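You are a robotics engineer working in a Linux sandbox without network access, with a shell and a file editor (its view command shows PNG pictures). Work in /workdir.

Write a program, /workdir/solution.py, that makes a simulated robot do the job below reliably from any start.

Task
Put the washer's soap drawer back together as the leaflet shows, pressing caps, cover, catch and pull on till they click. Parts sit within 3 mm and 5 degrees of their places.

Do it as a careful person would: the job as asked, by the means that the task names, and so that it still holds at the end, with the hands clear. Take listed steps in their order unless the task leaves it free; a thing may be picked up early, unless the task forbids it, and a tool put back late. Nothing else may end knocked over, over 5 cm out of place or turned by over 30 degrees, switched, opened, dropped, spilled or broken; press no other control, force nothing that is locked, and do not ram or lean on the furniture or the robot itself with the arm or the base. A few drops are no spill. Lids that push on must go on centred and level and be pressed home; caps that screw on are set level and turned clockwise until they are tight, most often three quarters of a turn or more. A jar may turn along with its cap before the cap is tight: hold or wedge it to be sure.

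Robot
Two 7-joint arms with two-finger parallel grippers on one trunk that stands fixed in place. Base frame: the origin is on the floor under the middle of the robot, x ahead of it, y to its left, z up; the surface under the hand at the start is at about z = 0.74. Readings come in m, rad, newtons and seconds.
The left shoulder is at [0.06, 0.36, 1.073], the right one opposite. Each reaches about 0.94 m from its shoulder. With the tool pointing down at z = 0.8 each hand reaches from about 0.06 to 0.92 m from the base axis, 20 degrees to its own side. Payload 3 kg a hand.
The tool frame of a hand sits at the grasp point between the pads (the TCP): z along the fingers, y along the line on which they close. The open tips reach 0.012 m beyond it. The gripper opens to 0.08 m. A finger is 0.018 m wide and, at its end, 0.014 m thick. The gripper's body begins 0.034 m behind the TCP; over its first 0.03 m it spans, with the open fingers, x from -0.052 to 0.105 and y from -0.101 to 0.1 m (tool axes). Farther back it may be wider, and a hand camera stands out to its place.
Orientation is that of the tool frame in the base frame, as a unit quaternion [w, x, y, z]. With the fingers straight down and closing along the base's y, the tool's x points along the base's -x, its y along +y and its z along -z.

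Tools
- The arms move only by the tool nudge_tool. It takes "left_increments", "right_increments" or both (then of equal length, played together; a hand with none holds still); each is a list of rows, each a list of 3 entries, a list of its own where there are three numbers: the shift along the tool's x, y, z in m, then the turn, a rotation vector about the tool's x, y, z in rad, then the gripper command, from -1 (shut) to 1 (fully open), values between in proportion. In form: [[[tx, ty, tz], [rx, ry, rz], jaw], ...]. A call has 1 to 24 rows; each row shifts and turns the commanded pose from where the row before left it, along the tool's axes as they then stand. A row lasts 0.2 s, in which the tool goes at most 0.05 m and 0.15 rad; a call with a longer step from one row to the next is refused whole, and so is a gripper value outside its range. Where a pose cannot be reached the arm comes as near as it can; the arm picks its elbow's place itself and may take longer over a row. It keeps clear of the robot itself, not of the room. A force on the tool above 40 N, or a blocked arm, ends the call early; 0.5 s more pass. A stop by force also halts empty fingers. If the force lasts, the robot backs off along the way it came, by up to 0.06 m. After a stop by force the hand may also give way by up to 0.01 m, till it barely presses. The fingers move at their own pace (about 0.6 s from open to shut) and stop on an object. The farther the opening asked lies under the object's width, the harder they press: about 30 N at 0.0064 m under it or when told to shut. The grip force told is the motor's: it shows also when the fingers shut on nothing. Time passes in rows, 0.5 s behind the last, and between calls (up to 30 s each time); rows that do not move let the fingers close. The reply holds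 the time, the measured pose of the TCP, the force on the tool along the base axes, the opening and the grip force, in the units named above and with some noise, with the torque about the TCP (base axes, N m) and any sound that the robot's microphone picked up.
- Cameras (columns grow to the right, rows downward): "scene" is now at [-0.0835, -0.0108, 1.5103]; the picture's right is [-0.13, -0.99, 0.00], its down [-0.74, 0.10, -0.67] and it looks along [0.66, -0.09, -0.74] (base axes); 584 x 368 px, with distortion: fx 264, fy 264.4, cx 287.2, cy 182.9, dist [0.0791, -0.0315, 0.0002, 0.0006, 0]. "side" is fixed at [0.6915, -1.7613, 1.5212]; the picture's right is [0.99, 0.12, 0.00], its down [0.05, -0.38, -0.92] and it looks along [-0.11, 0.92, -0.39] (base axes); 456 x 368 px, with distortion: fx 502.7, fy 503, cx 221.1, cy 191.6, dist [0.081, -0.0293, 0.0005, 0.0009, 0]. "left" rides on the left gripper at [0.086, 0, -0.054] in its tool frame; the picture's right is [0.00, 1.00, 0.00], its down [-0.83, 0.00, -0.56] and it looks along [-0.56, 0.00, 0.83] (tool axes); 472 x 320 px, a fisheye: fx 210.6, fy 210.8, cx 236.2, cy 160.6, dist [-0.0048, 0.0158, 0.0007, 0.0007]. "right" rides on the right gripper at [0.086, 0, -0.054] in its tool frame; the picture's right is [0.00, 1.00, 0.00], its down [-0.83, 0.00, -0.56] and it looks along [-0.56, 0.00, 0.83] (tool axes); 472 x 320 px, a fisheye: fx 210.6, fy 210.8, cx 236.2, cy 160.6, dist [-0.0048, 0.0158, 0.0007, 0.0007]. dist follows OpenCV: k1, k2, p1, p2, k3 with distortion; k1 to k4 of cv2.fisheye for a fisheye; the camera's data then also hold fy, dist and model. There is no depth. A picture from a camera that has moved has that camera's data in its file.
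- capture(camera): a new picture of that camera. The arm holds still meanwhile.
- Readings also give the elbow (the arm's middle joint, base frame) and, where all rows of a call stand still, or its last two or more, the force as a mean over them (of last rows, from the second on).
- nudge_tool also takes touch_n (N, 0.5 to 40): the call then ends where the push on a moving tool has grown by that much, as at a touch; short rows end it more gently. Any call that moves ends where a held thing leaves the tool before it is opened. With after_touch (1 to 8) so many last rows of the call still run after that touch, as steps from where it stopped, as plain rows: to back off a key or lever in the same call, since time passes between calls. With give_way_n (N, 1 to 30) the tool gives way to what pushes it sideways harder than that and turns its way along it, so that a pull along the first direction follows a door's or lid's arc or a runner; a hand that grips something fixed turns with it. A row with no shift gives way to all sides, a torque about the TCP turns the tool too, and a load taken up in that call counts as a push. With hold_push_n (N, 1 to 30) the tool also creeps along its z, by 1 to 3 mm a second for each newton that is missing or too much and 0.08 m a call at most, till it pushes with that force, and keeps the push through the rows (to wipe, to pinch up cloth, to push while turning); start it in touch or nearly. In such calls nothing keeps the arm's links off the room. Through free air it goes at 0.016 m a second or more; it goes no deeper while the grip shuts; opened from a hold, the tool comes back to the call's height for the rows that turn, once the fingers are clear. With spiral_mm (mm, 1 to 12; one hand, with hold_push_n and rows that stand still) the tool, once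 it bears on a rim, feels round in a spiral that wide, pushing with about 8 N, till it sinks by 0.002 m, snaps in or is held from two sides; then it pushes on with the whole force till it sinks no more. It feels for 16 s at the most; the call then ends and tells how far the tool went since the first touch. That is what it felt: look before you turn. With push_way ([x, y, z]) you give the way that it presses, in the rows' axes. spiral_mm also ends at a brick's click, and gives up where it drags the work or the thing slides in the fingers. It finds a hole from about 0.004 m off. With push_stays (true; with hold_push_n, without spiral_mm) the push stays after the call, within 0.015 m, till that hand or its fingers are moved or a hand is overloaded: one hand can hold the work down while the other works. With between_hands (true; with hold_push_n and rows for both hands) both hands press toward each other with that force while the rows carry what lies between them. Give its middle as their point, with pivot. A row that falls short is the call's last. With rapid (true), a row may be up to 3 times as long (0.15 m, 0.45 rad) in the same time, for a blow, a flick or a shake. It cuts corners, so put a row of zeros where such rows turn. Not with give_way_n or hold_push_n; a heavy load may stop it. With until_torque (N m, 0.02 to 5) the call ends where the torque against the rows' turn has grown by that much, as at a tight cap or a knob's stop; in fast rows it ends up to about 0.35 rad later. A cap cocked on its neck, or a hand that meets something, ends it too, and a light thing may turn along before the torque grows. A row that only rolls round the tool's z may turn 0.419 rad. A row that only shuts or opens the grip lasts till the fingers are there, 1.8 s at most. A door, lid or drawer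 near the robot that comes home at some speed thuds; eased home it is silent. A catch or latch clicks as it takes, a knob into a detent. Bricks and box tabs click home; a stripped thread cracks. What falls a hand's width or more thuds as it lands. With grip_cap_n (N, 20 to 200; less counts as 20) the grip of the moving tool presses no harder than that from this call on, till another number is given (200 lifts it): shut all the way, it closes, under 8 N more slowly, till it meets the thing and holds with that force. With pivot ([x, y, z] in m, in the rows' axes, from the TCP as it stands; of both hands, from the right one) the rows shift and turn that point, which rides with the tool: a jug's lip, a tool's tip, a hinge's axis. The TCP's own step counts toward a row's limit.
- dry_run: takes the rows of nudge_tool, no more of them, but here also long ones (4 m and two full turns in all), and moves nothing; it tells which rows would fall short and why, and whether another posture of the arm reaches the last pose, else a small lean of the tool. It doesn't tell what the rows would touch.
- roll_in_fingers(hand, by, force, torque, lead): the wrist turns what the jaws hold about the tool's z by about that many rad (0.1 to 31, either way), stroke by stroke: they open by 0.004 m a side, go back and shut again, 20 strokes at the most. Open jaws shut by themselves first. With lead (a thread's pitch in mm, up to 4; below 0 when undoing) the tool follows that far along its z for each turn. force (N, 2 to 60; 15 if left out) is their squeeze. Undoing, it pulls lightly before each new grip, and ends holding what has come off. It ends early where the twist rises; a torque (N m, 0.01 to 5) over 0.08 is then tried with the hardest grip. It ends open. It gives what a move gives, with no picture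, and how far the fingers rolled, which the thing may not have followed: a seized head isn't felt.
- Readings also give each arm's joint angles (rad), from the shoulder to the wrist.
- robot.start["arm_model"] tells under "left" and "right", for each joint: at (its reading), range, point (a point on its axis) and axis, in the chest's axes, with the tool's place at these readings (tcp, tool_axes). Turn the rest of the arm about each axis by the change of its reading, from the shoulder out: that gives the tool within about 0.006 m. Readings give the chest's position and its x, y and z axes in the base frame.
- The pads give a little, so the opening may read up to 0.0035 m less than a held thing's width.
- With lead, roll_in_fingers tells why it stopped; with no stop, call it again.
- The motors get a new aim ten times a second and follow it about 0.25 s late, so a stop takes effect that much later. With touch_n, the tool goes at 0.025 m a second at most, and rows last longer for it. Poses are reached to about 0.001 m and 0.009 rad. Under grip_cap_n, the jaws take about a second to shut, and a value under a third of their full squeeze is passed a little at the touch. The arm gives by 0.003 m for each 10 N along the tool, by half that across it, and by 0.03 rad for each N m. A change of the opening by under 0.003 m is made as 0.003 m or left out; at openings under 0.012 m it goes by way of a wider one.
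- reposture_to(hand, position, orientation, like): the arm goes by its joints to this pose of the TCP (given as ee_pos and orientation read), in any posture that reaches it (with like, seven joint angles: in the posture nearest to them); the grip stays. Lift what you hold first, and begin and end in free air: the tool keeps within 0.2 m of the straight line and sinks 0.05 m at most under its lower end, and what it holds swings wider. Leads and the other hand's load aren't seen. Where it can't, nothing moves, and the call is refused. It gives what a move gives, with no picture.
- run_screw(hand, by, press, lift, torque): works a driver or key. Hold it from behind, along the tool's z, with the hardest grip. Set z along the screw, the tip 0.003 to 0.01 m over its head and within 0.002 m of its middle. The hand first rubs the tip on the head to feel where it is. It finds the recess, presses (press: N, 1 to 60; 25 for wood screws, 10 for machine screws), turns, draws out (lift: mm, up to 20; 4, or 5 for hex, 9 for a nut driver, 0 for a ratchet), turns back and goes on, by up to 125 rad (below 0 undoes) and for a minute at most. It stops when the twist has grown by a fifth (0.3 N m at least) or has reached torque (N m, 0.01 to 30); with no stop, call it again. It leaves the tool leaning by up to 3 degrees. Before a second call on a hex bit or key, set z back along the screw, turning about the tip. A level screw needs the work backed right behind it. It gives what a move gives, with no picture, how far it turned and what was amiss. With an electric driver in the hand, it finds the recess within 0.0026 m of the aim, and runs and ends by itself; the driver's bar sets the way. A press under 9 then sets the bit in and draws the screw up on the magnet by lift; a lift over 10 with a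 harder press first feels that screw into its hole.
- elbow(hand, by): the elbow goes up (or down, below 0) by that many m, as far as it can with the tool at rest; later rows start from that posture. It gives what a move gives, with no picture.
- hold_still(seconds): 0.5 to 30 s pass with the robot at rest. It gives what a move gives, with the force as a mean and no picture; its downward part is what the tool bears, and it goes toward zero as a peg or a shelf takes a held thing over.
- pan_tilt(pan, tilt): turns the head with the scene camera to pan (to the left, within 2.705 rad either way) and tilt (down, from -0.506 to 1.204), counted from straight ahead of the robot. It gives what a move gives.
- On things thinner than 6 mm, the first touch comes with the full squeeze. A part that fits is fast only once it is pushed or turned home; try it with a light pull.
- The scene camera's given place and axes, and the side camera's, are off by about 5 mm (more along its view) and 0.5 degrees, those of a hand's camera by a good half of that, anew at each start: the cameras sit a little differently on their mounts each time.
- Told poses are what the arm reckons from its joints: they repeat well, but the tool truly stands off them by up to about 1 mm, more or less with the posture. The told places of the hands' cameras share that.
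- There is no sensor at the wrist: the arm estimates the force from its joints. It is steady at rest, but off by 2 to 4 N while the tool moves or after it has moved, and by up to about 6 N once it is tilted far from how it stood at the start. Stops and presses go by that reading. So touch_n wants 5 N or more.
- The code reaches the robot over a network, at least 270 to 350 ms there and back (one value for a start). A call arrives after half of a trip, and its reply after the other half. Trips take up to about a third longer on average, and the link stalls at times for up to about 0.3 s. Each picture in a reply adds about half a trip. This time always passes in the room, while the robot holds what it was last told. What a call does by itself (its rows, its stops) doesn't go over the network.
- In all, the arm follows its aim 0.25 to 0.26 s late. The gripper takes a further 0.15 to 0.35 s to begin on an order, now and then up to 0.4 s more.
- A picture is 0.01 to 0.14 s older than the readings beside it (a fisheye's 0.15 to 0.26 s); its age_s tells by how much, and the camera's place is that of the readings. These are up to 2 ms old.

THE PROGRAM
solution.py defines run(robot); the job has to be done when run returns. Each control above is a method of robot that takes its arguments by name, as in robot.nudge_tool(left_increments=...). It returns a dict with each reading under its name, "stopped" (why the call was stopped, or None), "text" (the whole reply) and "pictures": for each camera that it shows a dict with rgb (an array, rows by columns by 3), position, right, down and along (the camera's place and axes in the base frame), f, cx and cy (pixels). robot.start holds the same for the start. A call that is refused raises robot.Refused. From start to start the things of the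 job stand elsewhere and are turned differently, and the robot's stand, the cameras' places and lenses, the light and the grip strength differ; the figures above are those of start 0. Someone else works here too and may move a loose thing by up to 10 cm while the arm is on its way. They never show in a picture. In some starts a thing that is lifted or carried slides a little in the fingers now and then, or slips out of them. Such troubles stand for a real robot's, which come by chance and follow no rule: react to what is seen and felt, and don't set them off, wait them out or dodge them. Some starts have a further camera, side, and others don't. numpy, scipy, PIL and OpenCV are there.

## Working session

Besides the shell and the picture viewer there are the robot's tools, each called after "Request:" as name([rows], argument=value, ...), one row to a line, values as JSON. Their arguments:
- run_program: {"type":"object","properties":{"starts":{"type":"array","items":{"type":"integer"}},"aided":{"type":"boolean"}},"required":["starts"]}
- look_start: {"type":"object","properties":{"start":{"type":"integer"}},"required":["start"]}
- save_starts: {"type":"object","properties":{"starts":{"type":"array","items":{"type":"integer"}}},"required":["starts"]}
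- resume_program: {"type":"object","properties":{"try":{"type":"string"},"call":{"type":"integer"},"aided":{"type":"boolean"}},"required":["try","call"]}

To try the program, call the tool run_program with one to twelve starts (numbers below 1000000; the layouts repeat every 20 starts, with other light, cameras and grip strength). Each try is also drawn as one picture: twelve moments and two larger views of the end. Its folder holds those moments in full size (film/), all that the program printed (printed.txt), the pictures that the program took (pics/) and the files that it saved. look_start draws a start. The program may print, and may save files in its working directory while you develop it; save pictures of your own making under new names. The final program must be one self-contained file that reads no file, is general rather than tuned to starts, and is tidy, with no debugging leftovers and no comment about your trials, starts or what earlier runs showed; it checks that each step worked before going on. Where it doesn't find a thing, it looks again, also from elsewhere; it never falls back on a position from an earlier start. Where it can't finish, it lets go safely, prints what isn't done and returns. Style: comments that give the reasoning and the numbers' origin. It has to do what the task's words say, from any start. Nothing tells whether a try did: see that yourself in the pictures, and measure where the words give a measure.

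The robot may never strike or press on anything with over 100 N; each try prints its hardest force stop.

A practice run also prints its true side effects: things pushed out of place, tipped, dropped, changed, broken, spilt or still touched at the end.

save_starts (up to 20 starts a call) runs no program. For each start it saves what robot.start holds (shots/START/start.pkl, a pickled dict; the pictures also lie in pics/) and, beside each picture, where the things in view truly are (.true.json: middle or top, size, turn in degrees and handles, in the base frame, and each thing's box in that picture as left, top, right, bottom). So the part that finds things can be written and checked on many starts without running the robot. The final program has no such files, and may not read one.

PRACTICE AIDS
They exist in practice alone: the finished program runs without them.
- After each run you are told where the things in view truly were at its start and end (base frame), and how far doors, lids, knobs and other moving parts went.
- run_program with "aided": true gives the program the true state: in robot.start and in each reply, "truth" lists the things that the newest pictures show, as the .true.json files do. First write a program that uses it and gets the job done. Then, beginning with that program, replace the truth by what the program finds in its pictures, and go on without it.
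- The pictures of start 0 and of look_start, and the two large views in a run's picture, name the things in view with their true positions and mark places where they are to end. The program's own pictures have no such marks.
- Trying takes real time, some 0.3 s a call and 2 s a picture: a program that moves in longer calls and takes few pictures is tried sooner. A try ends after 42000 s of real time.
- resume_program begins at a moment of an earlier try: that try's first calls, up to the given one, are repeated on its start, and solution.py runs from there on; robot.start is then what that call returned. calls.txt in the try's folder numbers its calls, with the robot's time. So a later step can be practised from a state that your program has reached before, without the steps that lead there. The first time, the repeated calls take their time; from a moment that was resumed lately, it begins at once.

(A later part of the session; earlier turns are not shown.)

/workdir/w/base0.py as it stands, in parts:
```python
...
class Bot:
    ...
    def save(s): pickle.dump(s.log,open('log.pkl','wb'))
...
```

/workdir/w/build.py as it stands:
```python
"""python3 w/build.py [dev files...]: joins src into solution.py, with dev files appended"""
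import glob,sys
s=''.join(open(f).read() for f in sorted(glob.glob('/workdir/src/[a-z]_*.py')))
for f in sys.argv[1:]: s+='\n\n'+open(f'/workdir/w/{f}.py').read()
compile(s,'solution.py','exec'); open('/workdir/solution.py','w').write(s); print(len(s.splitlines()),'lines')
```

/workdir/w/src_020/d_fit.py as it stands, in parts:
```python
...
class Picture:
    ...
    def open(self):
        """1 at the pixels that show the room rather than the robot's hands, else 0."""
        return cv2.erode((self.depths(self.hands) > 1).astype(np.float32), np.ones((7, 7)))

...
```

Request:
run_program(starts=[300,301,302,303,304,305,306,307,308,309])

```text
start 300: the program ran to its end; ended at 1235 s after 700 calls; force stops 0; side effects: none; picture: runs/020_start300/film.png
truly, at the start (base frame, m): white dispenser body middle [0.556, -0.08, 0.766], turned -121.0 degrees; long grey divider middle [0.697, 0.268, 0.767], turned -153.0 degrees; short green divider middle [0.572, 0.328, 0.772], turned -25.0 degrees; orange liquid gate middle [0.522, 0.218, 0.776], turned -25.0 degrees; light blue softener insert middle [0.785, -0.341, 0.761], turned 85.0 degrees; white front panel middle [0.624, -0.593, 0.775], turned 121.0 degrees; purple siphon cap middle [0.763, -0.245, 0.749], turned 9.0 degrees; purple siphon cap middle [0.677, 0.095, 0.749], turned -158.0 degrees; light blue softener cover middle [0.441, -0.376, 0.753], turned 33.0 degrees; red release catch middle [0.746, -0.196, 0.751], turned -72.0 degrees; silver drawer pull middle [0.703, -0.335, 0.75], turned 169.0 degrees; wooden drying rack middle [0.579, 0.258, 0.751], turned -115.0 degrees
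truly, at the end (base frame, m): white dispenser body middle [0.554, -0.086, 0.766], turned -121.0 degrees; long grey divider middle [0.555, -0.083, 0.767], turned 59.0 degrees; short green divider middle [0.567, -0.124, 0.77], turned 61.0 degrees; orange liquid gate middle [0.545, -0.041, 0.774], turned 58.0 degrees; light blue softener insert middle [0.605, -0.06, 0.765], turned -121.0 degrees; white front panel middle [0.485, -0.202, 0.776], turned -121.0 degrees; purple siphon cap middle [0.544, -0.162, 0.77], turned 70.0 degrees; purple siphon cap middle [0.619, -0.035, 0.769], turned 100.0 degrees; light blue softener cover middle [0.605, -0.06, 0.792], turned 60.0 degrees; red release catch middle [0.576, 0.013, 0.787], turned -121.0 degrees; silver drawer pull middle [0.48, -0.211, 0.773], turned -120.0 degrees; wooden drying rack middle [0.577, 0.259, 0.751], turned -115.0 degrees
The drawer is together.

start 301: the program ran to its end; ended at 1314 s after 746 calls; force stops 0; side effects: none; picture: runs/020_start301/film.png
truly, at the start (base frame, m): white dispenser body middle [0.556, -0.001, 0.766], turned -83.0 degrees; long grey divider middle [0.776, 0.401, 0.763], turned 108.0 degrees; short green divider middle [0.604, 0.339, 0.772], turned -23.0 degrees; orange liquid gate middle [0.557, 0.228, 0.776], turned -23.0 degrees; light blue softener insert middle [0.588, -0.365, 0.761], turned -63.0 degrees; white front panel middle [0.701, -0.255, 0.775], turned -89.0 degrees; purple siphon cap middle [0.751, -0.147, 0.749], turned 72.0 degrees; purple siphon cap middle [0.811, -0.31, 0.749], turned 0.0 degrees; light blue softener cover middle [0.859, -0.381, 0.753], turned -164.0 degrees; red release catch middle [0.742, 0.186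, 0.751], turned -73.0 degrees; silver drawer pull middle [0.747, -0.011, 0.75], turned 102.0 degrees; wooden drying rack middle [0.613, 0.27, 0.751], turned -113.0 degrees; leaflet middle [0.992, 0.054, 0.873], turned -85.0 degrees
truly, at the end (base frame, m): white dispenser body middle [0.557, -0.005, 0.766], turned -82.0 degrees; long grey divider middle [0.556, 0.0, 0.767], turned 98.0 degrees; short green divider middle [0.591, -0.026, 0.77], turned 98.0 degrees; orange liquid gate middle [0.521, 0.025, 0.774], turned 97.0 degrees; light blue softener insert middle [0.58, 0.046, 0.765], turned -82.0 degrees; white front panel middle [0.575, -0.138, 0.776], turned -82.0 degrees; purple siphon cap middle [0.576, 0.074, 0.769], turned 136.0 degrees; purple siphon cap middle [0.597, -0.07, 0.77], turned 21.0 degrees; light blue softener cover middle [0.58, 0.046, 0.792], turned -82.0 degrees; red release catch middle [0.514, 0.087, 0.787], turned -82.0 degrees; silver drawer pull middle [0.576, -0.148, 0.773], turned -82.0 degrees
The drawer is together.

start 302: the program ran to its end; ended at 1154 s after 671 calls; force stops 0; side effects: none; picture: runs/020_start302/film.png
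truly, at the start (base frame, m): white dispenser body middle [0.488, -0.101, 0.766], turned -118.0 degrees; long grey divider middle [0.476, 0.298, 0.763], turned 105.0 degrees; short green divider middle [0.64, 0.206, 0.772], turned 0.0 degrees; orange liquid gate middle [0.64, 0.086, 0.776], turned 0.0 degrees; light blue softener insert middle [0.409, -0.298, 0.761], turned 9.0 degrees; white front panel middle [0.615, -0.53, 0.775], turned -143.0 degrees; purple siphon cap middle [0.77, 0.124, 0.749], turned -174.0 degrees; purple siphon cap middle [0.901, 0.159, 0.749], turned 127.0 degrees; light blue softener cover middle [0.709, -0.382, 0.753], turned 153.0 degrees; red release catch middle [0.739, -0.256, 0.751], turned -3.0 degrees; silver drawer pull middle [0.662, -0.222, 0.75], turned -3.0 degrees; wooden drying rack middle [0.675, 0.146, 0.751], turned -90.0 degrees; leaflet middle [0.912, -0.102, 0.873], turned -91.0 degrees
truly, at the end (base frame, m): white dispenser body middle [0.487, -0.106, 0.766], turned -119.0 degrees; long grey divider middle [0.489, -0.102, 0.767], turned 61.0 degrees; short green divider middle [0.502, -0.143, 0.77], turned -119.0 degrees; orange liquid gate middle [0.478, -0.061, 0.774], turned -119.0 degrees; light blue softener insert middle [0.536, -0.08, 0.765], turned -119.0 degrees; white front panel middle [0.422, -0.224, 0.776], turned -119.0 degrees; purple siphon cap middle [0.55, -0.056, 0.769], turned -71.0 degrees; purple siphon cap middle [0.48, -0.183, 0.77], turned 20.0 degrees; light blue softener cover middle [0.536, -0.08, 0.792], turned 61.0 degrees; red release catch middle [0.507, -0.007, 0.787], turned 62.0 degrees; silver drawer pull middle [0.417, -0.233, 0.773], turned 61.0 degrees
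The drawer is together.

start 303: the program ran to its end; ended at 1234 s after 712 calls; force stops 0; side effects: none; picture: runs/020_start303/film.png
truly, at the start (base frame, m): white dispenser body middle [0.587, -0.049, 0.766], turned -156.0 degrees; long grey divider middle [0.576, 0.4, 0.763], turned -60.0 degrees; short green divider middle [0.7, 0.264, 0.772], turned 19.0 degrees; orange liquid gate middle [0.74, 0.151, 0.776], turned 19.0 degrees; light blue softener insert middle [0.788, -0.601, 0.761], turned 15.0 degrees; white front panel middle [0.582, -0.315, 0.775], turned -119.0 degrees; purple siphon cap middle [0.633, -0.205, 0.749], turned 123.0 degrees; purple siphon cap middle [0.802, -0.243, 0.749], turned 146.0 degrees; light blue softener cover middle [0.825, -0.456, 0.753], turned 170.0 degrees; red release catch middle [0.697, -0.326, 0.751], turned -147.0 degrees; silver drawer pull middle [0.768, -0.152, 0.75], turned -16.0 degrees; wooden drying rack middle [0.753, 0.219, 0.751], turned -71.0 degrees
truly, at the end (base frame, m): white dispenser body middle [0.589, -0.05, 0.766], turned -157.0 degrees; long grey divider middle [0.593, -0.049, 0.767], turned -157.0 degrees; short green divider middle [0.578, -0.088, 0.77], turned 23.0 degrees; orange liquid gate middle [0.609, -0.009, 0.774], turned 23.0 degrees; light blue softener insert middle [0.645, -0.059, 0.765], turned -157.0 degrees; white front panel middle [0.465, -0.104, 0.776], turned -157.0 degrees; purple siphon cap middle [0.536, -0.106, 0.77], turned 119.0 degrees; purple siphon cap middle [0.671, -0.048, 0.769], turned 115.0 degrees; light blue softener cover middle [0.645, -0.059, 0.792], turned -157.0 degrees; red release catch middle [0.666,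 0.016, 0.787], turned 23.0 degrees; silver drawer pull middle [0.456, -0.108, 0.773], turned 23.0 degrees
The drawer is together.

start 304: the program ran to its end; ended at 1215 s after 691 calls; force stops 0; side effects: none; picture: runs/020_start304/film.png
truly, at the start (base frame, m): white dispenser body middle [0.615, 0.002, 0.766], turned -26.0 degrees; long grey divider middle [0.68, 0.153, 0.763], turned -5.0 degrees; short green divider middle [0.627, 0.399, 0.772], turned 10.0 degrees; orange liquid gate middle [0.649, 0.281, 0.776], turned 10.0 degrees; light blue softener insert middle [0.674, -0.275, 0.761], turned -103.0 degrees; white front panel middle [0.697, -0.463, 0.775], turned 157.0 degrees; purple siphon cap middle [0.829, 0.226, 0.749], turned 30.0 degrees; purple siphon cap middle [0.789, 0.072, 0.749], turned 73.0 degrees; light blue softener cover middle [0.845, -0.277, 0.753], turned 159.0 degrees; red release catch middle [0.76, -0.19, 0.751], turned -168.0 degrees; silver drawer pull middle [0.549, -0.189, 0.75], turned -28.0 degrees; wooden drying rack middle [0.672, 0.347, 0.751], turned -80.0 degrees
truly, at the end (base frame, m): white dispenser body middle [0.616, 0.002, 0.766], turned -25.0 degrees; long grey divider middle [0.612, 0.004, 0.767], turned 155.0 degrees; short green divider middle [0.652, 0.019, 0.77], turned -25.0 degrees; orange liquid gate middle [0.572, -0.012, 0.774], turned -24.0 degrees; light blue softener insert middle [0.586, 0.048, 0.765], turned -25.0 degrees; white front panel middle [0.739, -0.054, 0.776], turned -25.0 degrees; purple siphon cap middle [0.561, 0.06, 0.769], turned -142.0 degrees; purple siphon cap middle [0.693, 0.001, 0.77], turned 10.0 degrees; light blue softener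 cover middle [0.586, 0.048, 0.792], turned 155.0 degrees; red release catch middle [0.515, 0.014, 0.787], turned 155.0 degrees; silver drawer pull middle [0.748, -0.058, 0.773], turned -24.0 degrees; wooden drying rack middle [0.671, 0.347, 0.751], turned -80.0 degrees
The drawer is together.

start 305: the program ran to its end; ended at 1171 s after 673 calls; force stops 0; side effects: none; picture: runs/020_start305/film.png
truly, at the start (base frame, m): white dispenser body middle [0.476, -0.057, 0.766], turned 52.0 degrees; long grey divider middle [0.784, 0.31, 0.763], turned -93.0 degrees; short green divider middle [0.63, 0.41, 0.772], turned 0.0 degrees; orange liquid gate middle [0.63, 0.29, 0.776], turned 0.0 degrees; light blue softener insert middle [0.433, -0.275, 0.761], turned -164.0 degrees; white front panel middle [0.765, -0.411, 0.775], turned -75.0 degrees; purple siphon cap middle [0.508, 0.394, 0.749], turned -133.0 degrees; purple siphon cap middle [0.664, 0.075, 0.749], turned -14.0 degrees; light blue softener cover middle [0.802, -0.289, 0.753], turned 3.0 degrees; red release catch middle [0.705, -0.01, 0.751], turned -168.0 degrees; silver drawer pull middle [0.73, -0.134, 0.75], turned 136.0 degrees; wooden drying rack middle [0.665, 0.35, 0.751], turned -90.0 degrees
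truly, at the end (base frame, m): white dispenser body middle [0.478, -0.056, 0.766], turned 52.0 degrees; long grey divider middle [0.475, -0.06, 0.767], turned 52.0 degrees; short green divider middle [0.469, -0.017, 0.77], turned 51.0 degrees; orange liquid gate middle [0.48, -0.102, 0.774], turned 52.0 degrees; light blue softener insert middle [0.424, -0.074, 0.765], turned 52.0 degrees; white front panel middle [0.561, 0.051, 0.776], turned 52.0 degrees; purple siphon cap middle [0.497, 0.019, 0.77], turned 112.0 degrees; light blue softener cover middle [0.424, -0.074, 0.792], turned 52.0 degrees; red release catch middle [0.442, -0.151, 0.787], turned 52.0 degrees; silver drawer pull middle [0.567, 0.059, 0.773], turned 52.0 degrees; wooden drying rack middle [0.665, 0.35, 0.751], turned -90.0 degrees
The drawer is together.

start 306: the program ran to its end; ended at 1344 s after 772 calls; force stops 0; side effects: none; picture: runs/020_start306/film.png
truly, at the start (base frame, m): white dispenser body middle [0.61, 0.121, 0.766], turned -17.0 degrees; long grey divider middle [0.542, 0.394, 0.763], turned 83.0 degrees; short green divider middle [0.611, 0.443, 0.772], turned 14.0 degrees; orange liquid gate middle [0.641, 0.326, 0.776], turned 14.0 degrees; light blue softener insert middle [0.537, -0.254, 0.761], turned -116.0 degrees; white front panel middle [0.614, -0.424, 0.775], turned 179.0 degrees; purple siphon cap middle [0.773, 0.259, 0.749], turned -63.0 degrees; purple siphon cap middle [0.794, 0.043, 0.749], turned 67.0 degrees; light blue softener cover middle [0.734, -0.23, 0.753], turned -119.0 degrees; red release catch middle [0.793, 0.11, 0.751], turned -153.0 degrees; silver drawer pull middle [0.473, -0.082, 0.75], turned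 58.0 degrees; wooden drying rack middle [0.66, 0.393, 0.751], turned -76.0 degrees
truly, at the end (base frame, m): white dispenser body middle [0.612, 0.121, 0.766], turned -17.0 degrees; long grey divider middle [0.608, 0.122, 0.767], turned -17.0 degrees; short green divider middle [0.645, 0.143, 0.77], turned -16.0 degrees; orange liquid gate middle [0.571, 0.101, 0.774], turned 163.0 degrees; light blue softener insert middle [0.577, 0.165, 0.765], turned -17.0 degrees; white front panel middle [0.741, 0.081, 0.776], turned -17.0 degrees; purple siphon cap middle [0.689, 0.13, 0.77], turned -158.0 degrees; purple siphon cap middle [0.55, 0.173, 0.769], turned -125.0 degrees; light blue softener cover middle [0.577, 0.165, 0.792], turned 163.0 degrees; red release catch middle [0.511, 0.119, 0.787], turned 163.0 degrees; silver drawer pull middle [0.751, 0.079, 0.773], turned -17.0 degrees; wooden drying rack middle [0.659, 0.393, 0.751], turned -76.0 degrees
The drawer is together.

start 307: the program ran to its end; ended at 1188 s after 629 calls; force stops 0; side effects: none; picture: runs/020_start307/film.png
truly, at the start (base frame, m): white dispenser body middle [0.58, 0.015, 0.766], turned -89.0 degrees; long grey divider middle [0.425, 0.167, 0.763], turned -111.0 degrees; short green divider middle [0.641, 0.362, 0.772], turned -3.0 degrees; orange liquid gate middle [0.635, 0.242, 0.776], turned -3.0 degrees; light blue softener insert middle [0.463, -0.188, 0.761], turned 28.0 degrees; white front panel middle [0.539, -0.546, 0.775], turned 26.0 degrees; purple siphon cap middle [0.713, 0.149, 0.749], turned -21.0 degrees; purple siphon cap middle [0.693, -0.018, 0.749], turned 40.0 degrees; light blue softener cover middle [0.699, -0.369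, 0.753], turned 109.0 degrees; red release catch middle [0.742, -0.198, 0.751], turned 34.0 degrees; silver drawer pull middle [0.77, -0.029, 0.75], turned 33.0 degrees; wooden drying rack middle [0.673, 0.301, 0.751], turned -93.0 degrees
truly, at the end (base frame, m): white dispenser body middle [0.58, 0.014, 0.766], turned -89.0 degrees; long grey divider middle [0.581, 0.018, 0.767], turned -89.0 degrees; short green divider middle [0.612, -0.011, 0.77], turned 92.0 degrees; orange liquid gate middle [0.549, 0.047, 0.774], turned -89.0 degrees; light blue softener insert middle [0.61, 0.062, 0.765], turned -89.0 degrees; white front panel middle [0.583, -0.121, 0.776], turned -89.0 degrees; purple siphon cap middle [0.613, -0.056, 0.77], turned -155.0 degrees; light blue softener cover middle [0.61, 0.062, 0.792], turned 91.0 degrees; red release catch middle [0.547, 0.109, 0.787], turned 92.0 degrees; silver drawer pull middle [0.584, -0.132, 0.773], turned -88.0 degrees
The drawer is together.

start 308: the program ran to its end; ended at 1096 s after 624 calls; force stops 0; side effects: none; picture: runs/020_start308/film.png
truly, at the start (base frame, m): white dispenser body middle [0.551, 0.006, 0.766], turned -5.0 degrees; long grey divider middle [0.762, 0.231, 0.763], turned 98.0 degrees; short green divider middle [0.553, 0.33, 0.772], turned 31.0 degrees; orange liquid gate middle [0.614, 0.227, 0.776], turned 31.0 degrees; light blue softener insert middle [0.449, -0.366, 0.761], turned -54.0 degrees; white front panel middle [0.783, -0.537, 0.775], turned -119.0 degrees; purple siphon cap middle [0.485, -0.104, 0.749], turned 41.0 degrees; purple siphon cap middle [0.717, -0.034, 0.749], turned -80.0 degrees; light blue softener cover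 middle [0.681, -0.341, 0.753], turned 133.0 degrees; red release catch middle [0.67, -0.1, 0.751], turned 87.0 degrees; silver drawer pull middle [0.641, -0.215, 0.75], turned -44.0 degrees; wooden drying rack middle [0.613, 0.297, 0.751], turned -59.0 degrees
truly, at the end (base frame, m): white dispenser body middle [0.553, 0.006, 0.766], turned -5.0 degrees; long grey divider middle [0.548, 0.006, 0.767], turned 175.0 degrees; short green divider middle [0.58, 0.034, 0.77], turned -5.0 degrees; orange liquid gate middle [0.515, -0.022, 0.774], turned -5.0 degrees; light blue softener insert middle [0.508, 0.041, 0.765], turned -5.0 degrees; white front panel middle [0.687, -0.006, 0.776], turned -5.0 degrees; purple siphon cap middle [0.626, 0.03, 0.77], turned -144.0 degrees; light blue softener cover middle [0.508, 0.041, 0.792], turned -5.0 degrees; red release catch middle [0.454, -0.016, 0.787], turned -5.0 degrees; silver drawer pull middle [0.697, -0.007, 0.773], turned -5.0 degrees; wooden drying rack middle [0.613, 0.296, 0.751], turned -59.0 degrees
The drawer is together.

start 309: the program ran to its end; ended at 1224 s after 704 calls; force stops 0; side effects: none; picture: runs/020_start309/film.png
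truly, at the start (base frame, m): white dispenser body middle [0.593, -0.13, 0.766], turned 69.0 degrees; long grey divider middle [0.888, 0.142, 0.769], turned -97.0 degrees; short green divider middle [0.803, 0.224, 0.772], turned -3.0 degrees; orange liquid gate middle [0.797, 0.103, 0.776], turned -3.0 degrees; light blue softener insert middle [0.823, -0.335, 0.761], turned 132.0 degrees; white front panel middle [0.725, -0.599, 0.775], turned -100.0 degrees; purple siphon cap middle [0.767, 0.004, 0.749], turned 163.0 degrees; purple siphon cap middle [0.73, -0.361, 0.749], turned -73.0 degrees; light blue softener cover middle [0.703, -0.45, 0.753], turned -2.0 degrees; red release catch middle [0.807, -0.091, 0.751], turned 116.0 degrees; silver drawer pull middle [0.858, -0.171, 0.75], turned -114.0 degrees
truly, at the end (base frame, m): white dispenser body middle [0.593, -0.13, 0.766], turned 69.0 degrees; long grey divider middle [0.912, 0.141, 0.748], turned -96.0 degrees; short green divider middle [0.803, 0.224, 0.772], turned -3.0 degrees; orange liquid gate middle [0.797, 0.103, 0.776], turned -3.0 degrees; light blue softener insert middle [0.823, -0.335, 0.761], turned 132.0 degrees; white front panel middle [0.725, -0.599, 0.775], turned -100.0 degrees; purple siphon cap middle [0.767, 0.004, 0.749], turned 163.0 degrees; purple siphon cap middle [0.73, -0.361, 0.749], turned -73.0 degrees; light blue softener cover middle [0.703, -0.45, 0.753], turned -2.0 degrees; red release catch middle [0.807, -0.091, 0.751], turned 116.0 degrees; silver drawer pull middle [0.858, -0.171, 0.75], turned -114.0 degrees
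Not fitted: divider, green, gate, insert, cap1, cap2, cover, catch, panel, pull.
```

```bash
cd /workdir; ls runs/020_start309 runs/020_start309/pics | head -30; ls runs/020_start309/pics | wc -l; cat runs/020_start309/printed.txt; head -c 5000 runs/020_start309/calls.txt
```

```text
runs/020_start309:
calls.txt
film
film.png
pics
printed.txt
solution.py

runs/020_start309/pics:
000_left.json
000_left.png
000_right.json
000_right.png
000_scene.json
000_scene.png
005_left.json
005_left.png
009_left.json
009_left.png
013_left.json
013_left.png
016_left.json
016_left.png
022_right.json
022_right.png
025_right.json
025_right.png
029_right.json
029_right.png
033_right.json
408
Not fitted: divider, green, gate, insert, cap1, cap2, cover, catch, panel, pull.
1 0.3 s dry_run
2 2.5 s nudge_tool
3 2.9 s dry_run
4 4.8 s nudge_tool
5 5.2 s capture
6 5.7 s dry_run
7 7.7 s nudge_tool
8 8.1 s capture
9 8.6 s dry_run
10 11.1 s nudge_tool
11 11.4 s capture
12 12.0 s dry_run
13 14.0 s nudge_tool
14 14.3 s capture
15 14.9 s dry_run
16 18.1 s nudge_tool
17 18.5 s dry_run
18 20.1 s nudge_tool
19 20.5 s capture
20 21.1 s dry_run
21 23.1 s nudge_tool
22 23.4 s capture
23 24.0 s dry_run
24 26.6 s nudge_tool
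25 26.9 s capture
26 27.5 s dry_run
27 29.7 s nudge_tool
28 30.0 s capture
29 35.5 s dry_run
30 38.7 s nudge_tool
31 39.1 s dry_run
32 44.1 s nudge_tool
33 44.5 s capture
34 45.2 s dry_run
35 48.0 s nudge_tool
36 48.4 s capture
37 49.0 s dry_run
38 51.9 s nudge_tool
39 52.2 s capture
40 56.1 s dry_run
41 61.4 s nudge_tool
42 61.8 s dry_run
43 65.5 s nudge_tool
44 65.9 s capture
45 66.5 s dry_run
46 69.8 s nudge_tool
47 70.2 s capture
48 70.8 s dry_run
49 73.7 s nudge_tool
50 74.1 s capture
51 104.5 s dry_run
52 108.2 s nudge_tool
53 108.6 s dry_run
54 113.5 s nudge_tool
55 113.9 s capture
56 114.6 s dry_run
57 116.8 s nudge_tool
58 117.1 s capture
59 127.2 s dry_run
60 130.9 s nudge_tool
61 132.3 s nudge_tool
62 134.0 s nudge_tool
63 134.3 s capture
64 135.6 s nudge_tool
65 137.4 s nudge_tool
66 139.2 s nudge_tool
67 140.8 s nudge_tool
68 142.6 s nudge_tool
69 144.0 s nudge_tool
70 144.4 s dry_run
71 146.2 s nudge_tool
72 148.1 s nudge_tool
73 148.6 s dry_run
74 153.4 s nudge_tool
75 153.8 s capture
76 154.4 s dry_run
77 157.0 s nudge_tool
78 157.3 s capture
79 159.8 s dry_run
80 161.1 s nudge_tool
81 161.4 s capture
82 162.0 s dry_run
83 164.5 s nudge_tool
84 164.9 s capture
85 174.6 s dry_run
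86 177.9 s nudge_tool
87 178.2 s capture
88 178.7 s dry_run
89 180.8 s nudge_tool
90 181.1 s capture
91 181.7 s dry_run
92 184.5 s nudge_tool
93 184.8 s capture
94 185.4 s dry_run
95 187.4 s nudge_tool
96 187.8 s capture
97 188.4 s dry_run
98 192.7 s nudge_tool
99 193.1 s dry_run
100 194.7 s nudge_tool
101 195.0 s capture
102 195.6 s dry_run
103 197.7 s nudge_tool
104 198.1 s capture
105 198.7 s dry_run
106 201.3 s nudge_tool
107 201.6 s capture
108 202.2 s dry_run
109 204.2 s nudge_tool
110 204.5 s capture
111 208.1 s dry_run
112 210.9 s nudge_tool
113 211.4 s dry_run
114 216.6 s nudge_tool
115 216.9 s capture
116 217.6 s dry_run
117 221.3 s nudge_tool
118 221.7 s capture
119 231.8 s dry_run
120 235.8 s nudge_tool
121 236.1 s capture
122 236.7 s dry_run
123 239.5 s nudge_tool
124 239.8 s capture
125 240.3 s dry_run
126 243.5 s nudge_tool
127 243.8 s capture
128 244.4 s dry_run
129 247.2 s nudge_tool
130 247.6 s capture
131 248.2 s dry_run
132 251.3 s nudge_tool
133 251.8 s dry_run
134 253.7 s nudge_tool
135 254.1 s capture
136 254.7 s dry_run
137 256.7 s nudge_tool
138 257.0 s capture
139 257.6 s dry_run
140 260.6 s nudge_tool
141 261.0 s capture
142 261.6 s dry_run
143 263.7 s nudge_tool
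144 264.0 s capture
145 267.3 s dry_run
146 271.0 s nudge_tool
147 271.4 s dry_run
148 275.7 s nudge_tool
149 276.0 s capture
150 276.7 s dry_run
151 278.8 s nudge_tool
152 279.2 s capture
153 288.7 s dry_run
154 292.1 s nudge_tool
155 292.5 s capture
156 293.1 s dry_run
157 295.3 s nudge_tool
158 295.6 s capture
159 296.2 s dry_run
160 298.7 s nudge_tool
161 299.0 s capture
162 299.6 s dry_run
163 301.6 s nudge_tool
164 301.9 s capture
165 302.5 s dry_run
166 305.8 s nudge_tool
167 308.5 s reposture_to
168 308.8 s dry_run
169 310.5 s nudge_tool
170 310.9 s capture
171 311.4 s dry_run
172 313.4 s nudge_tool
173 313.8 s capture
174 314.3 s dry_run
175 317.0 s nudge_tool
176 317.3 s capture
177 317.9 s dry_run
178 320.7 s nudge_tool
179 321.1 s capture
180 324.6 s dry_run
181 327.9 s nudge_tool
182 328.3 s dry_run
183 332.5 s nudge_tool
184 332.9 s capture
185 333.5 s dry_run
186 336.1 s nudge_tool
187 336.5 s capture
188 346.8 s dry_run
189 350.0 s nudge_tool
190 350.3 s capture
191 350.9 s dry_run
192 353.7 s nudge_tool
193 354.0 s capture
194 354.6 s dry_run
195 357.0 s nudge_tool
196 357.4 s capture
197 358.0 s dry_run
198 360.8 s nudge_tool
199 361.1 s capture
200 361.7 s dry_run
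201 365.1 s nudge_tool
202 365.6 s dry_run
203 367.9 s nudge_tool
204 368.3 s capture
205 368.9 s dry_run
206 370.9 s nudge_tool
207 371.3 s capture
208 371.8 s dry_run
209 374.5 s nudge_tool
210 374.8 s capture
211 375.4 s dry_run
212 377.5 s nudge_tool
213 377.8 s capture
214 381.3 s dry_run
215 384.9 s nudge_tool
216 385.3 s dry_run
217 389.9 s nudge_tool
218 390.2 s capture
219 390.9 s dry_run
220 393.8 s nudge_tool
221 394.2 s capture
222 404.3 s dry_run
223 407.8 s nudge_tool
224 408.1 s capture
225 408.6 s dry_run
226 410.8 s nudge_tool
227 411.2 s capture
228 411.7 s dry_run
229 414.1 s nudge_tool
230 414.5 s capture
231 415.1 s dry_run
232 417.2 s nudge_tool
233 417.5 s capture
234 418.1 s dry_run
235 421.2 s nudge_tool
236 421.7 s dry_run
237 424.3 s nudge_tool
238 424.6 s capture
239 425.2 s dry_run
240 427.4 s nudge_tool
241 427.8 s capture
242 428.3 s dry_run
243 431.1 s nudge_tool
244 431.5 s capture
245 43
```

View /workdir/runs/020_start309/film.png

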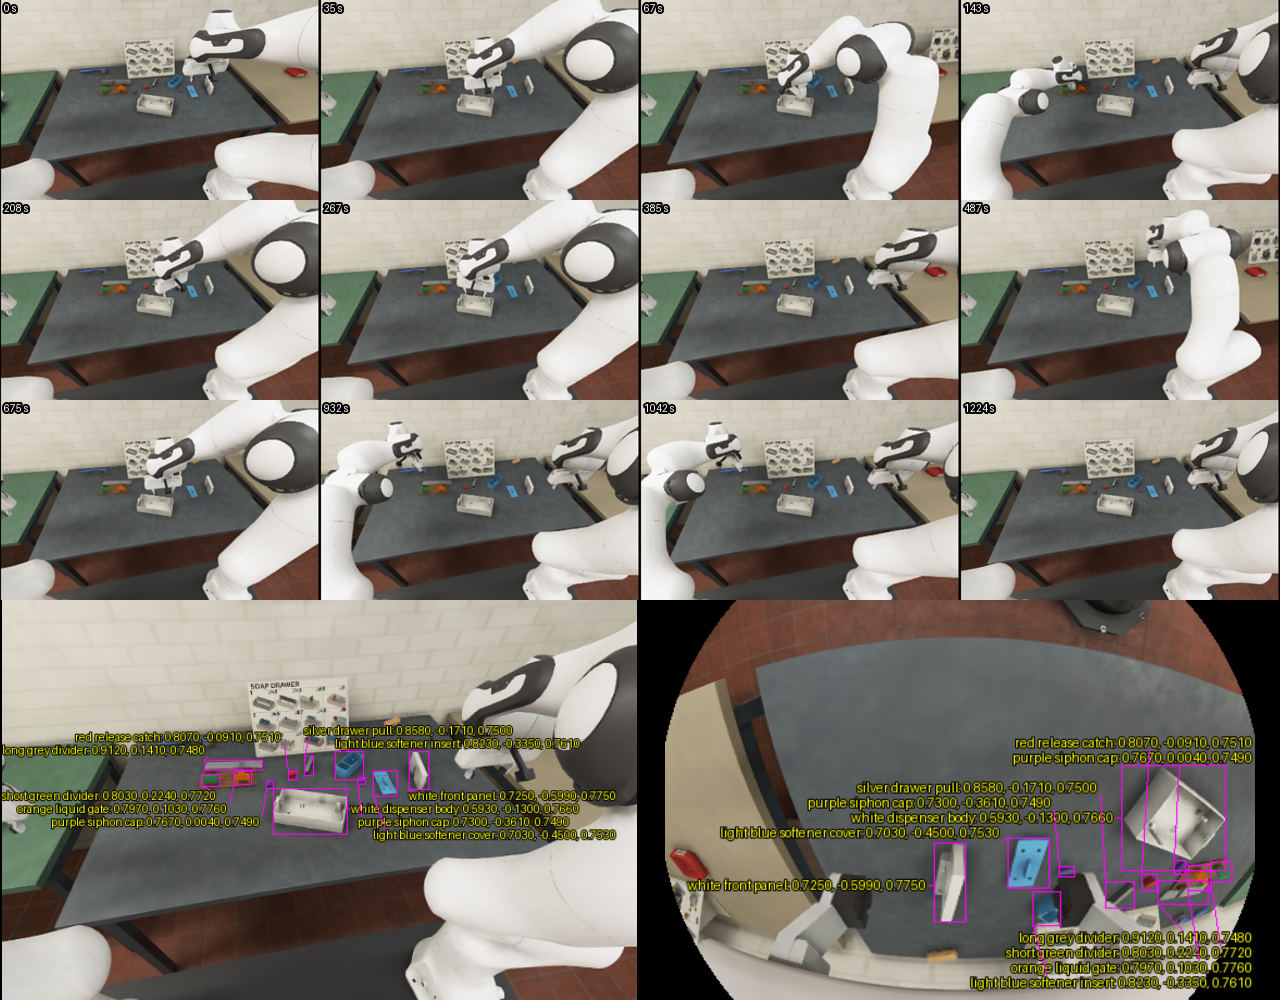

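```bash
cd /workdir; ls runs/020_start309/pics/*.png | sed -n 14,40p | tr '\n' ' '; cat w/mont.py; cat w/dlog.py; cat w/dtrace.py; cat w/rp2.py; cat w/t3.py
```

```text
runs/020_start309/pics/047_left.png runs/020_start309/pics/053_right.png runs/020_start309/pics/057_right.png runs/020_start309/pics/061_right.png runs/020_start309/pics/068_left.png runs/020_start309/pics/071_left.png runs/020_start309/pics/078_left.png runs/020_start309/pics/092_left.png runs/020_start309/pics/095_left.png runs/020_start309/pics/098_left.png runs/020_start309/pics/102_left.png runs/020_start309/pics/106_left.png runs/020_start309/pics/109_left.png runs/020_start309/pics/113_left.png runs/020_start309/pics/116_left.png runs/020_start309/pics/122_right.png runs/020_start309/pics/125_right.png runs/020_start309/pics/128_right.png runs/020_start309/pics/131_right.png runs/020_start309/pics/137_left.png runs/020_start309/pics/141_left.png runs/020_start309/pics/145_left.png runs/020_start309/pics/148_left.png runs/020_start309/pics/151_left.png runs/020_start309/pics/154_left.png runs/020_start309/pics/160_right.png runs/020_start309/pics/163_right.png import sys
from PIL import Image, ImageDraw
def mont(files,out,cols=2,scale=1.0,crop=None):
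    ims=[Image.open(f).convert('RGB') for f in files]
    if crop: ims=[i.crop(crop) for i in ims]
    ims=[i.resize((int(i.width*scale),int(i.height*scale)),Image.LANCZOS) for i in ims]
    w=max(i.width for i in ims);h=max(i.height for i in ims)
    rows=(len(ims)+cols-1)//cols
    W=Image.new('RGB',(w*cols,h*rows))
    for k,i in enumerate(ims):
        ImageDraw.Draw(i).text((3,3),files[k].split('/')[-1],fill=(255,255,0))
        W.paste(i,((k%cols)*w,(k//cols)*h))
    W.save(out)
if __name__=='__main__':
    mont(sys.argv[4:],sys.argv[1],int(sys.argv[2]),float(sys.argv[3]))
import pickle, time, traceback
np.set_printoptions(precision=2,suppress=True,linewidth=200)
S6=np.array([1e3,1e3,1e3,57.3,57.3,57.3])
NAMES={'white dispenser body':'body','long grey divider':'divider','short green divider':'green','orange liquid gate':'gate','light blue softener insert':'insert','white front panel':'panel','purple siphon cap':'cap','light blue softener cover':'cover','red release catch':'catch','silver drawer pull':'pull','wooden drying rack':'rack','leaflet':'leaflet'}
def true_pose(t):
    n=NAMES[t['name']]; R=turn(z=t['yaw']*DEG)
    if n=='cap' and t['tilt']>45: R=R@turn(y=-np.pi/2)
    return shift(*t['centre'])@R@shift(*-SHAPES[n].middle)@shift(z=-0.008*(n=='rack'))
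_out=open('out.txt','w')
def say(*a): print(*a,file=_out,flush=True)
class Spy:
    """passes calls on and logs them"""
    def __init__(s,r): s.r=r; s.start=r.start; s.Refused=r.Refused; s.file=open('log.pkl','wb'); pickle.dump(r.start,s.file); s.n=0; s.tag=''; s.truth=list(r.start.get('truth',[])); s.last=r.start
    def __getattr__(s,name):
        f=getattr(s.r,name)
        def call(**kw):
            try: out=f(**kw)
            except s.Refused as e: say(f'  [{s.n}] REFUSED',name,str(e)[:200]); raise
            s.n+=1
            e={'n':s.n,'call':name,'kw':kw,'tag':s.tag,'out':out}
            if name=='capture':
                e['opening']=s.last.get(kw['camera']+'_opening'); s.truth=out.get('truth',[])
            elif 'time' in out and 'left_opening' in out: s.last=out
            pickle.dump(e,s.file)
            if out.get('heard'): say(f'  [{s.n}] heard',out['heard'])
            if out.get('stopped') and 'as much as was asked' not in out['stopped']: say(f'  [{s.n}] STOP',out['stopped'][:200])
            if name=='dry_run':
                if 'short' in out['text']: say(f'  [{s.n}] dry',out['text'][:150])
            elif 'short' in out['text']: say(f'  [{s.n}] SHORT',[l for l in out['text'].split('\n') if 'short' in l])
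            return out
        return call
T0=time.time(); _infs=[0]; _fits=[]; _J=[None]
def _wrap(cls,name,after=None,before=None):
    f=getattr(cls,name)
    def g(self,*a,**k):
        if before: before(self,*a,**k)
        r=f(self,*a,**k)
        if after: after(self,r,*a,**k)
        return r
    setattr(cls,name,g)
def _n(): return _J[0].robot.n
def _truth(name,T):
    """error against the newest truth, where there is one"""
    Us=[true_pose(t) for t in _J[0].robot.truth if NAMES.get(t['name'])==kind(name)]
    if not Us: return ''
    m=shape_of(name).middle; d=min((apply(T,m)-apply(U,m) for U in Us),key=np.linalg.norm)
    return f'err {np.round(d*1e3,1)}'
def _after_fit(self,r,guesses,pictures,**how):
    import sys
    who=sys._getframe(2).f_code.co_name
    if who=='in_fingers': _infs[0]=max(_infs[0],guesses[0].support)
    if who in('judge','in_fingers','fit_body') or (who=='relate' and len(guesses)==1): return
    for g in guesses:
        say(f'  [{_n()}] {who} fit',g.name,'moved',np.round(step_between(g.prior,g.T)*S6,1),'sup',g.found/(g.sought+1e-9),g.sought.astype(int),_truth(g.name,g.T))
    _keep([(g.name,g.T) for g in guesses],pictures)
def _keep(items,pictures):
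    h=_J[0].hands
    _fits.append(dict(n=_n(),items=items,pics=[(p.n,p.hand,p.camera.copy()) for p in pictures],things=dict(h.things),mounts=dict(h.mounts),table=h.table))
_wrap(Eyes,'fit',_after_fit)
_snaps={}
def _after_pic(self,r,hand):
    r.n=self.robot.n; h,e=self,_J[0].eyes
    _snaps[r.n]=dict(things=dict(h.things),held={k:v and (v.name,tuple(v.grip),v.grasp) for k,v in h.held.items()},asked=dict(h.asked),table=h.table,mounts=dict(h.mounts),fitted=dict(e.fitted),facing=e.facing)
_wrap(Hands,'picture',_after_pic)
_best={}
def _after_judge(self,r,name,T,pictures,spread=None,wary=True): _best.setdefault(name,[]).append(r)
_wrap(Eyes,'judge',_after_judge)
def _merits(name):
    L=[s for s in _best.pop(name,[]) if s.T is not None]; T=_J[0].things.get(name)
    if T is None: return 'LOST %.2f'%max([s.merit for s in L]+[0])
    near=lambda s:apart(s.T@shift(*shape_of(name).middle),T@shift(*shape_of(name).middle))[0]<0.005 and s.T[:3,2]@T[:3,2]>0.95 and (len(twins(name))>1 or s.T[:3,0]@T[:3,0]>0.9)
    return '%.2f/%.2f'%(max([s.merit for s in L if near(s)]+[0]),max([s.merit for s in L if not near(s)]+[0]))
def _after_rec(self,r,names,pictures):
    say(f'[{_n()}] survey',' '.join(f'{n}:{_merits(n)}' for n in names))
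_wrap(Eyes,'recognise',_after_rec)
def _before_near(self,name,pictures,enough=0): self._pics=pictures; self._was=self.things[name]
_wrap(Eyes,'nearby',before=_before_near)
_wrap(Eyes,'inspect',before=lambda self,name,placed:_best.pop(name,None))
_wrap(Eyes,'recheck',before=lambda self,name,T,pictures,wary=True:setattr(self,'_pics',pictures))
_wrap(Eyes,'locate_body',before=lambda self,p:_best.pop('body',None))
def _after_fallen(self,r,name,pictures): say(f'  [{_n()}] HUNT {name} {r.merit:.2f}',r.T is not None and f'up {r.T[2,:3]} z {(middle_of(name,r.T)[2]-self.hands.table)*1e3:.0f} '+_truth(name,r.T),f't={time.time()-T0:.0f}')
_wrap(Eyes,'fallen',_after_fallen)
_accept=Eyes.accept
def _acc(self,name,s):
    pictures=self._pics; was=self.things[name]
    _keep([(name,s.T if s.T is not None else was)],pictures)
    _accept(self,name,s); T=s.T
    say(f'  [{_n()}] locate {name} {_merits(name)} moved {np.linalg.norm(middle_of(name,T)-middle_of(name,was))*1e3:.1f} up {T[2,:3]}',_truth(name,T))
    if name in SEATS and SEATS[name].base in self.things:
        o=off_seat(self.things,name)
        if o.near: say(f'  [{_n()}] at seat up {o.up*1e3:.1f} {o.angle/DEG:.1f}° clicked {_J[0].home} presses {_J[0].presses}')
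Eyes.accept=_acc
def _after_inf(self,r,hand,pictures,slack=None):
    l=self.hands.held[hand]; T=self.hands.tool(hand)@inv(l.grasp); _keep([(l.name,T)],pictures)
    say(f'  [{_n()}] in fingers {_infs[0]:.2f} off nominal',np.round(step_between(l.grasp,l.grip.grasp)*S6,1),_truth(l.name,T))
_wrap(Eyes,'in_fingers',_after_inf,lambda *a,**k:_infs.__setitem__(0,0))
def _after_cal(self,r): say('  mounts',*[np.round(step_between(np.eye(4),m)*S6,2) for m in self.hands.mounts.values()],'table %.4f'%self.hands.table)
_wrap(Eyes,'calibrate',_after_cal)
def _after_watch(self,r,hand,name,T,d):
    if not r: say('  NO OBSERVER')
_wrap(Eyes,'watch',_after_watch)
def _after_sink(self,r,hand,goal,entry,beyond=0,**k):
    say(f'  [{_n()}] sink left {r*1e3:.1f} xy',np.round((self.tool(hand)-goal)[:2,3]*1e3,1),'stop' if self.state['stopped'] else '')
_wrap(Hands,'sink',_after_sink)
def _after_close(self,r,hand,name,grip,grasp): say(f'  [{_n()}] close {r} {self.hands.opening(hand)*1e3:.1f} of {grip.width*1e3:.1f}')
_wrap(Job,'close_on',_after_close)
def _say_carry(self,c):
    lean=lambda T:round(np.arcsin(np.clip(T[2,0],-1,1))/DEG); g=c.grip
    say(f'[{_n()}] CARRY {c.name} {g.hand} pitch {lean(g.start@g.approach)}>{lean(c.end@g.grasp)} {c.goal} askew {g.askew} width {g.width*1e3:.0f} open {g.opening*1e3:.0f} t={time.time()-T0:.0f}')
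for _m in('insert','put_down','hand_over','drag'): _wrap(Job,_m,before=_say_carry)
_wrap(Job,'press',before=lambda self,name:say(f'[{_n()}] PRESS {name}'))
_wrap(Job,'pick',before=lambda self,name,g:say(f'[{_n()}] pick {name}'))
_wrap(Job,'fit_part',lambda self,r,name:say(f'[{_n()}] {"DONE" if r else "FAILED"} {name} t={time.time()-T0:.0f}'))
def _trouble(self,msg):
    import sys
    f=sys._getframe(1); L=[]
    while f and len(L)<7:
        if f.f_code.co_name!='g': L.append(f.f_code.co_name)
        f=f.f_back
    say(f'[{_n()}] TROUBLE {msg} in','<'.join(L[:4])); Exception.__init__(self,msg)
Trouble.__init__=_trouble
_states=[]
def _before_adv(self,name):
    h,e=self.hands,self.eyes
    _states.append(dict(n=_n(),name=name,things=dict(h.things),held={k:v and (v.name,tuple(v.grip),v.grasp) for k,v in h.held.items()},asked=dict(h.asked),table=h.table,mounts=dict(h.mounts),fitted=dict(e.fitted),facing=e.facing,clicked=self.home,presses=self.presses))
_wrap(Job,'advance',before=_before_adv)
_init=Job.__init__
def _job_init(self,robot):
    _init(self,robot); _J[0]=self
Job.__init__=_job_init
_run=run
def run(robot):
    spy=Spy(robot)
    try: _run(spy)
    except Exception: say(traceback.format_exc()); print('CRASH')
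    say('end',spy.n,round(time.time()-T0))
    import resource; say('memory',resource.getrusage(0).ru_maxrss//1024)
    pickle.dump({'fits':_fits,'states':_states,'snaps':_snaps},spy.file); spy.file.close()
_park=Hands.park
def _park2(self,hand):
    t=self.twist(hand); _park(self,hand)
    if t>0.7: say(f'  [{_n()}] unwound {hand} {t:.2f} to {self.twist(hand):.2f}')
Hands.park=_park2
"""faithful replay of logged pictures"""
exec(open('/workdir/w/rp.py').read())
class Replay:
    def __init__(s,run):
        s.D,s.calls,s.fits=load(run); s.start=s.D['start']; s.states=s.D['log'][-1].get('states',[]); s.snaps=s.D['log'][-1].get('snaps',{})
        s.h=Hands(s); s.E=Eyes(s.h); s.last={}; st=s.start
        for n,e in s.calls.items():
            if e['call']!='capture' and 'left_opening' in e['out']: st=e['out']
            s.last[n]=st
    def capture(s,camera): return s.calls[s.at]['out']
    def dry_run(s,**k): return {'text':''}
    def goto(s,n):
        """the state that the program had when it took picture n"""
        p=s.snaps[n]; h=s.h; h.things.clear(); h.things.update(p['things']); h.mounts.update(p['mounts']); h.table=p['table']; h.asked=dict(p['asked'])
        h.held={k:v and Load(v[0],Grip(*v[1]),v[2]) for k,v in p['held'].items()}; s.E.fitted=dict(p['fitted']); s.E.facing=p['facing']; h.state=s.last[n]
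    def pic(s,n):
        s.at=n; s.h.state=s.last[n]; p=s.h.picture(s.calls[n]['kw']['camera']); p.n=n; return p
    def use(s,f):
        h=s.h; h.things.clear(); h.things.update(f['things']); h.mounts.update(f['mounts']); h.table=f['table']
        st=[t for t in s.states if t['n']<f['n']]
        if st: s.E.fitted=dict(st[-1]['fitted']); s.E.facing=st[-1]['facing']
        return [s.pic(n) for n,_,_ in f['pics']]
    def err(s,n,name,T):
        Us=[t['centre'] for t in s.calls[n]['out'].get('truth',[]) if NAMES.get(t['name'])==kind(name)]
        if not Us: return None
        return min((apply(T,shape_of(name).middle)-U for U in Us),key=np.linalg.norm)*1e3
"""offline planner over layouts"""
exec(open('/workdir/w/lib.py').read())
import time
LAY=pickle.load(open('w/layouts.pkl','rb'))
class R: pass
def describe(c):
    lean=lambda T:round(np.arcsin(T[2,0])/DEG); g=c.grip; A=g.start@g.approach
    t=f'{g.hand[0]}{lean(A) or ""}'+(f'~{apart(g.approach,g.grasp)[1]/DEG:.0f}' if g.askew else '')
    return t+{'seat':'','table':f'>{lean(c.end@g.grasp)} ','pass':'=pass ','drag':'=drag '}[c.goal]
def rested(h,n,E):
    r=max(rests(kind(n)),key=lambda r:max(r[2,:3]@(E@S)[2,:3] for S in twins(n)))
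    E=max((E@S for S in twins(n)),key=lambda E:r[2,:3]@E[2,:3]); D=E@inv(r)
    return shift(*apply(E,shape_of(n).middle)[:2],h.table)@turn(z=np.arctan2(D[1,0]-D[0,1],D[0,0]+D[1,1]))@r
if __name__=='__main__':
  for s in map(int,sys.argv[1:]):
    r=R(); r.start=pickle.load(open(f'shots/{s}/start.pkl','rb'))
    h=Hands(r); h.things.update(LAY[s]); out=[]; loose=list(SEATS)
    for n in SEATS:
        t0=time.time(); txt=''
        for it in range(5):
            try: c=next_carry(h,n,loose)
            except Trouble: txt+='FAIL'; break
            txt+=(f'[{c.name}]' if c.name!=n else '')+describe(c)
            if c.goal!='table': break
            h.things[c.name]=rested(h,c.name,c.end)
        h.things[n]=seat_of(h.things,n); loose.remove(n)
        out.append(f'{n}:{txt}({time.time()-t0:.0f}s)')
    print(s,' '.join(out),flush=True)
```

```bash
cd /workdir; python3 - <<'EOF'
from PIL import Image
import glob
fs=[glob.glob(f'runs/020_start309/pics/{n:03d}_*.png') for n in (55,58,63,75,78,81,84,115,118)]
W=Image.new('RGB',(472*3,320*3))
for i,f in enumerate(fs):
    if f: W.paste(Image.open(f[0]),(472*(i%3),320*(i//3)))
W.save('w/m.png'); print(fs)
EOF
```

```text
[[], [], [], [], ['runs/020_start309/pics/078_left.png'], [], [], [], []]
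```

```bash
cd /workdir; P=runs/020_start309/pics; python3 w/mont.py w/m.png 3 1.0 $P/068_left.png $P/071_left.png $P/078_left.png $P/092_left.png $P/095_left.png $P/098_left.png $P/102_left.png $P/137_left.png $P/141_left.png
```

```text
(no output)
```

View /workdir/w/m.png

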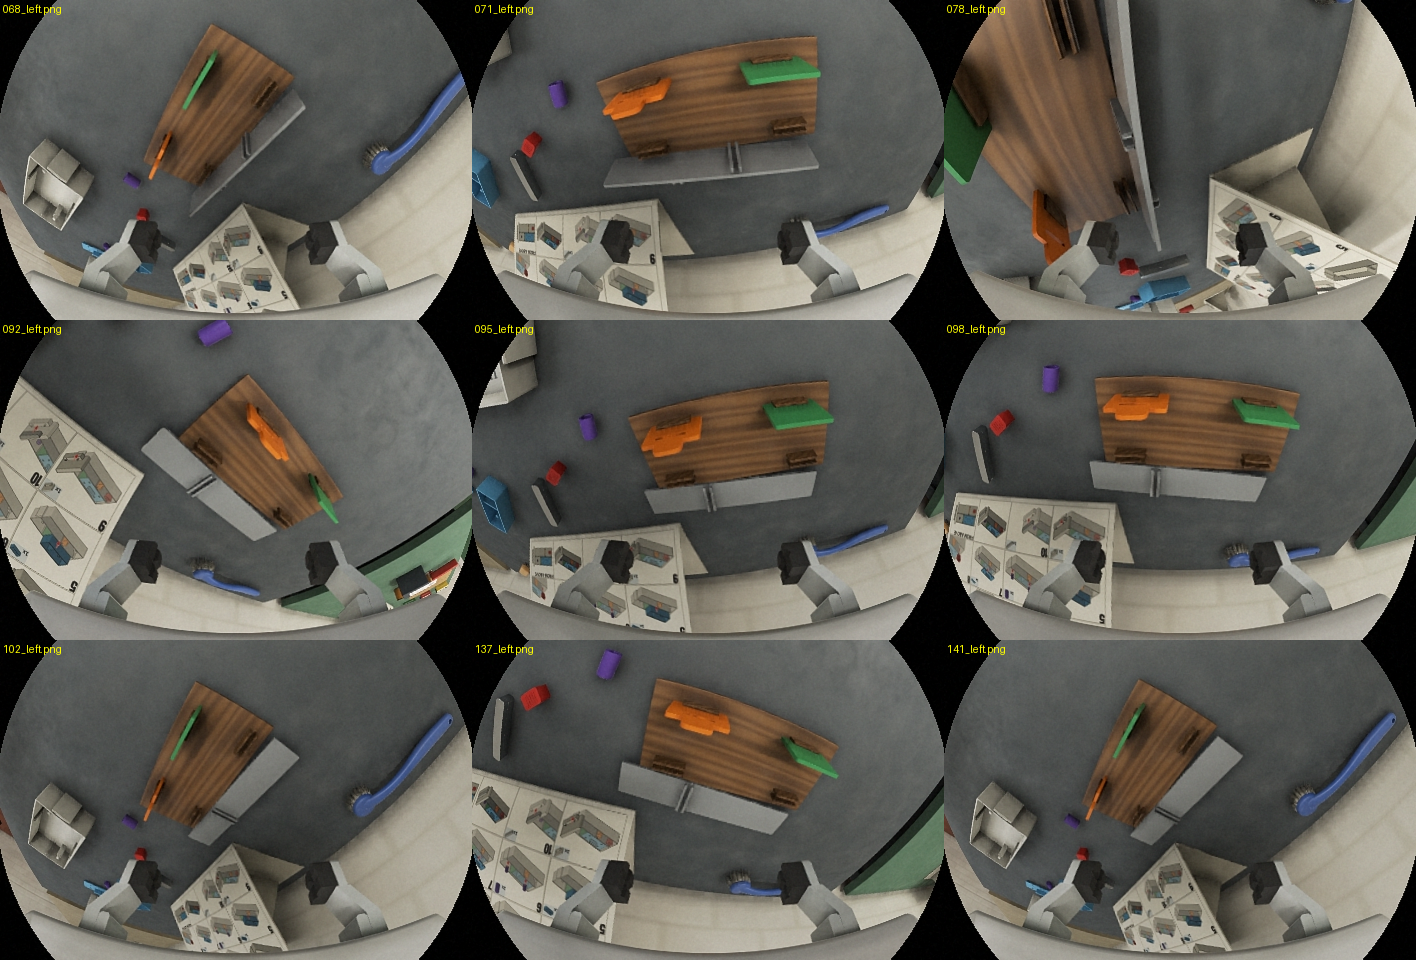

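```bash
cd /workdir; python3 w/build.py dlog dtrace
```

```text
2448 lines
```

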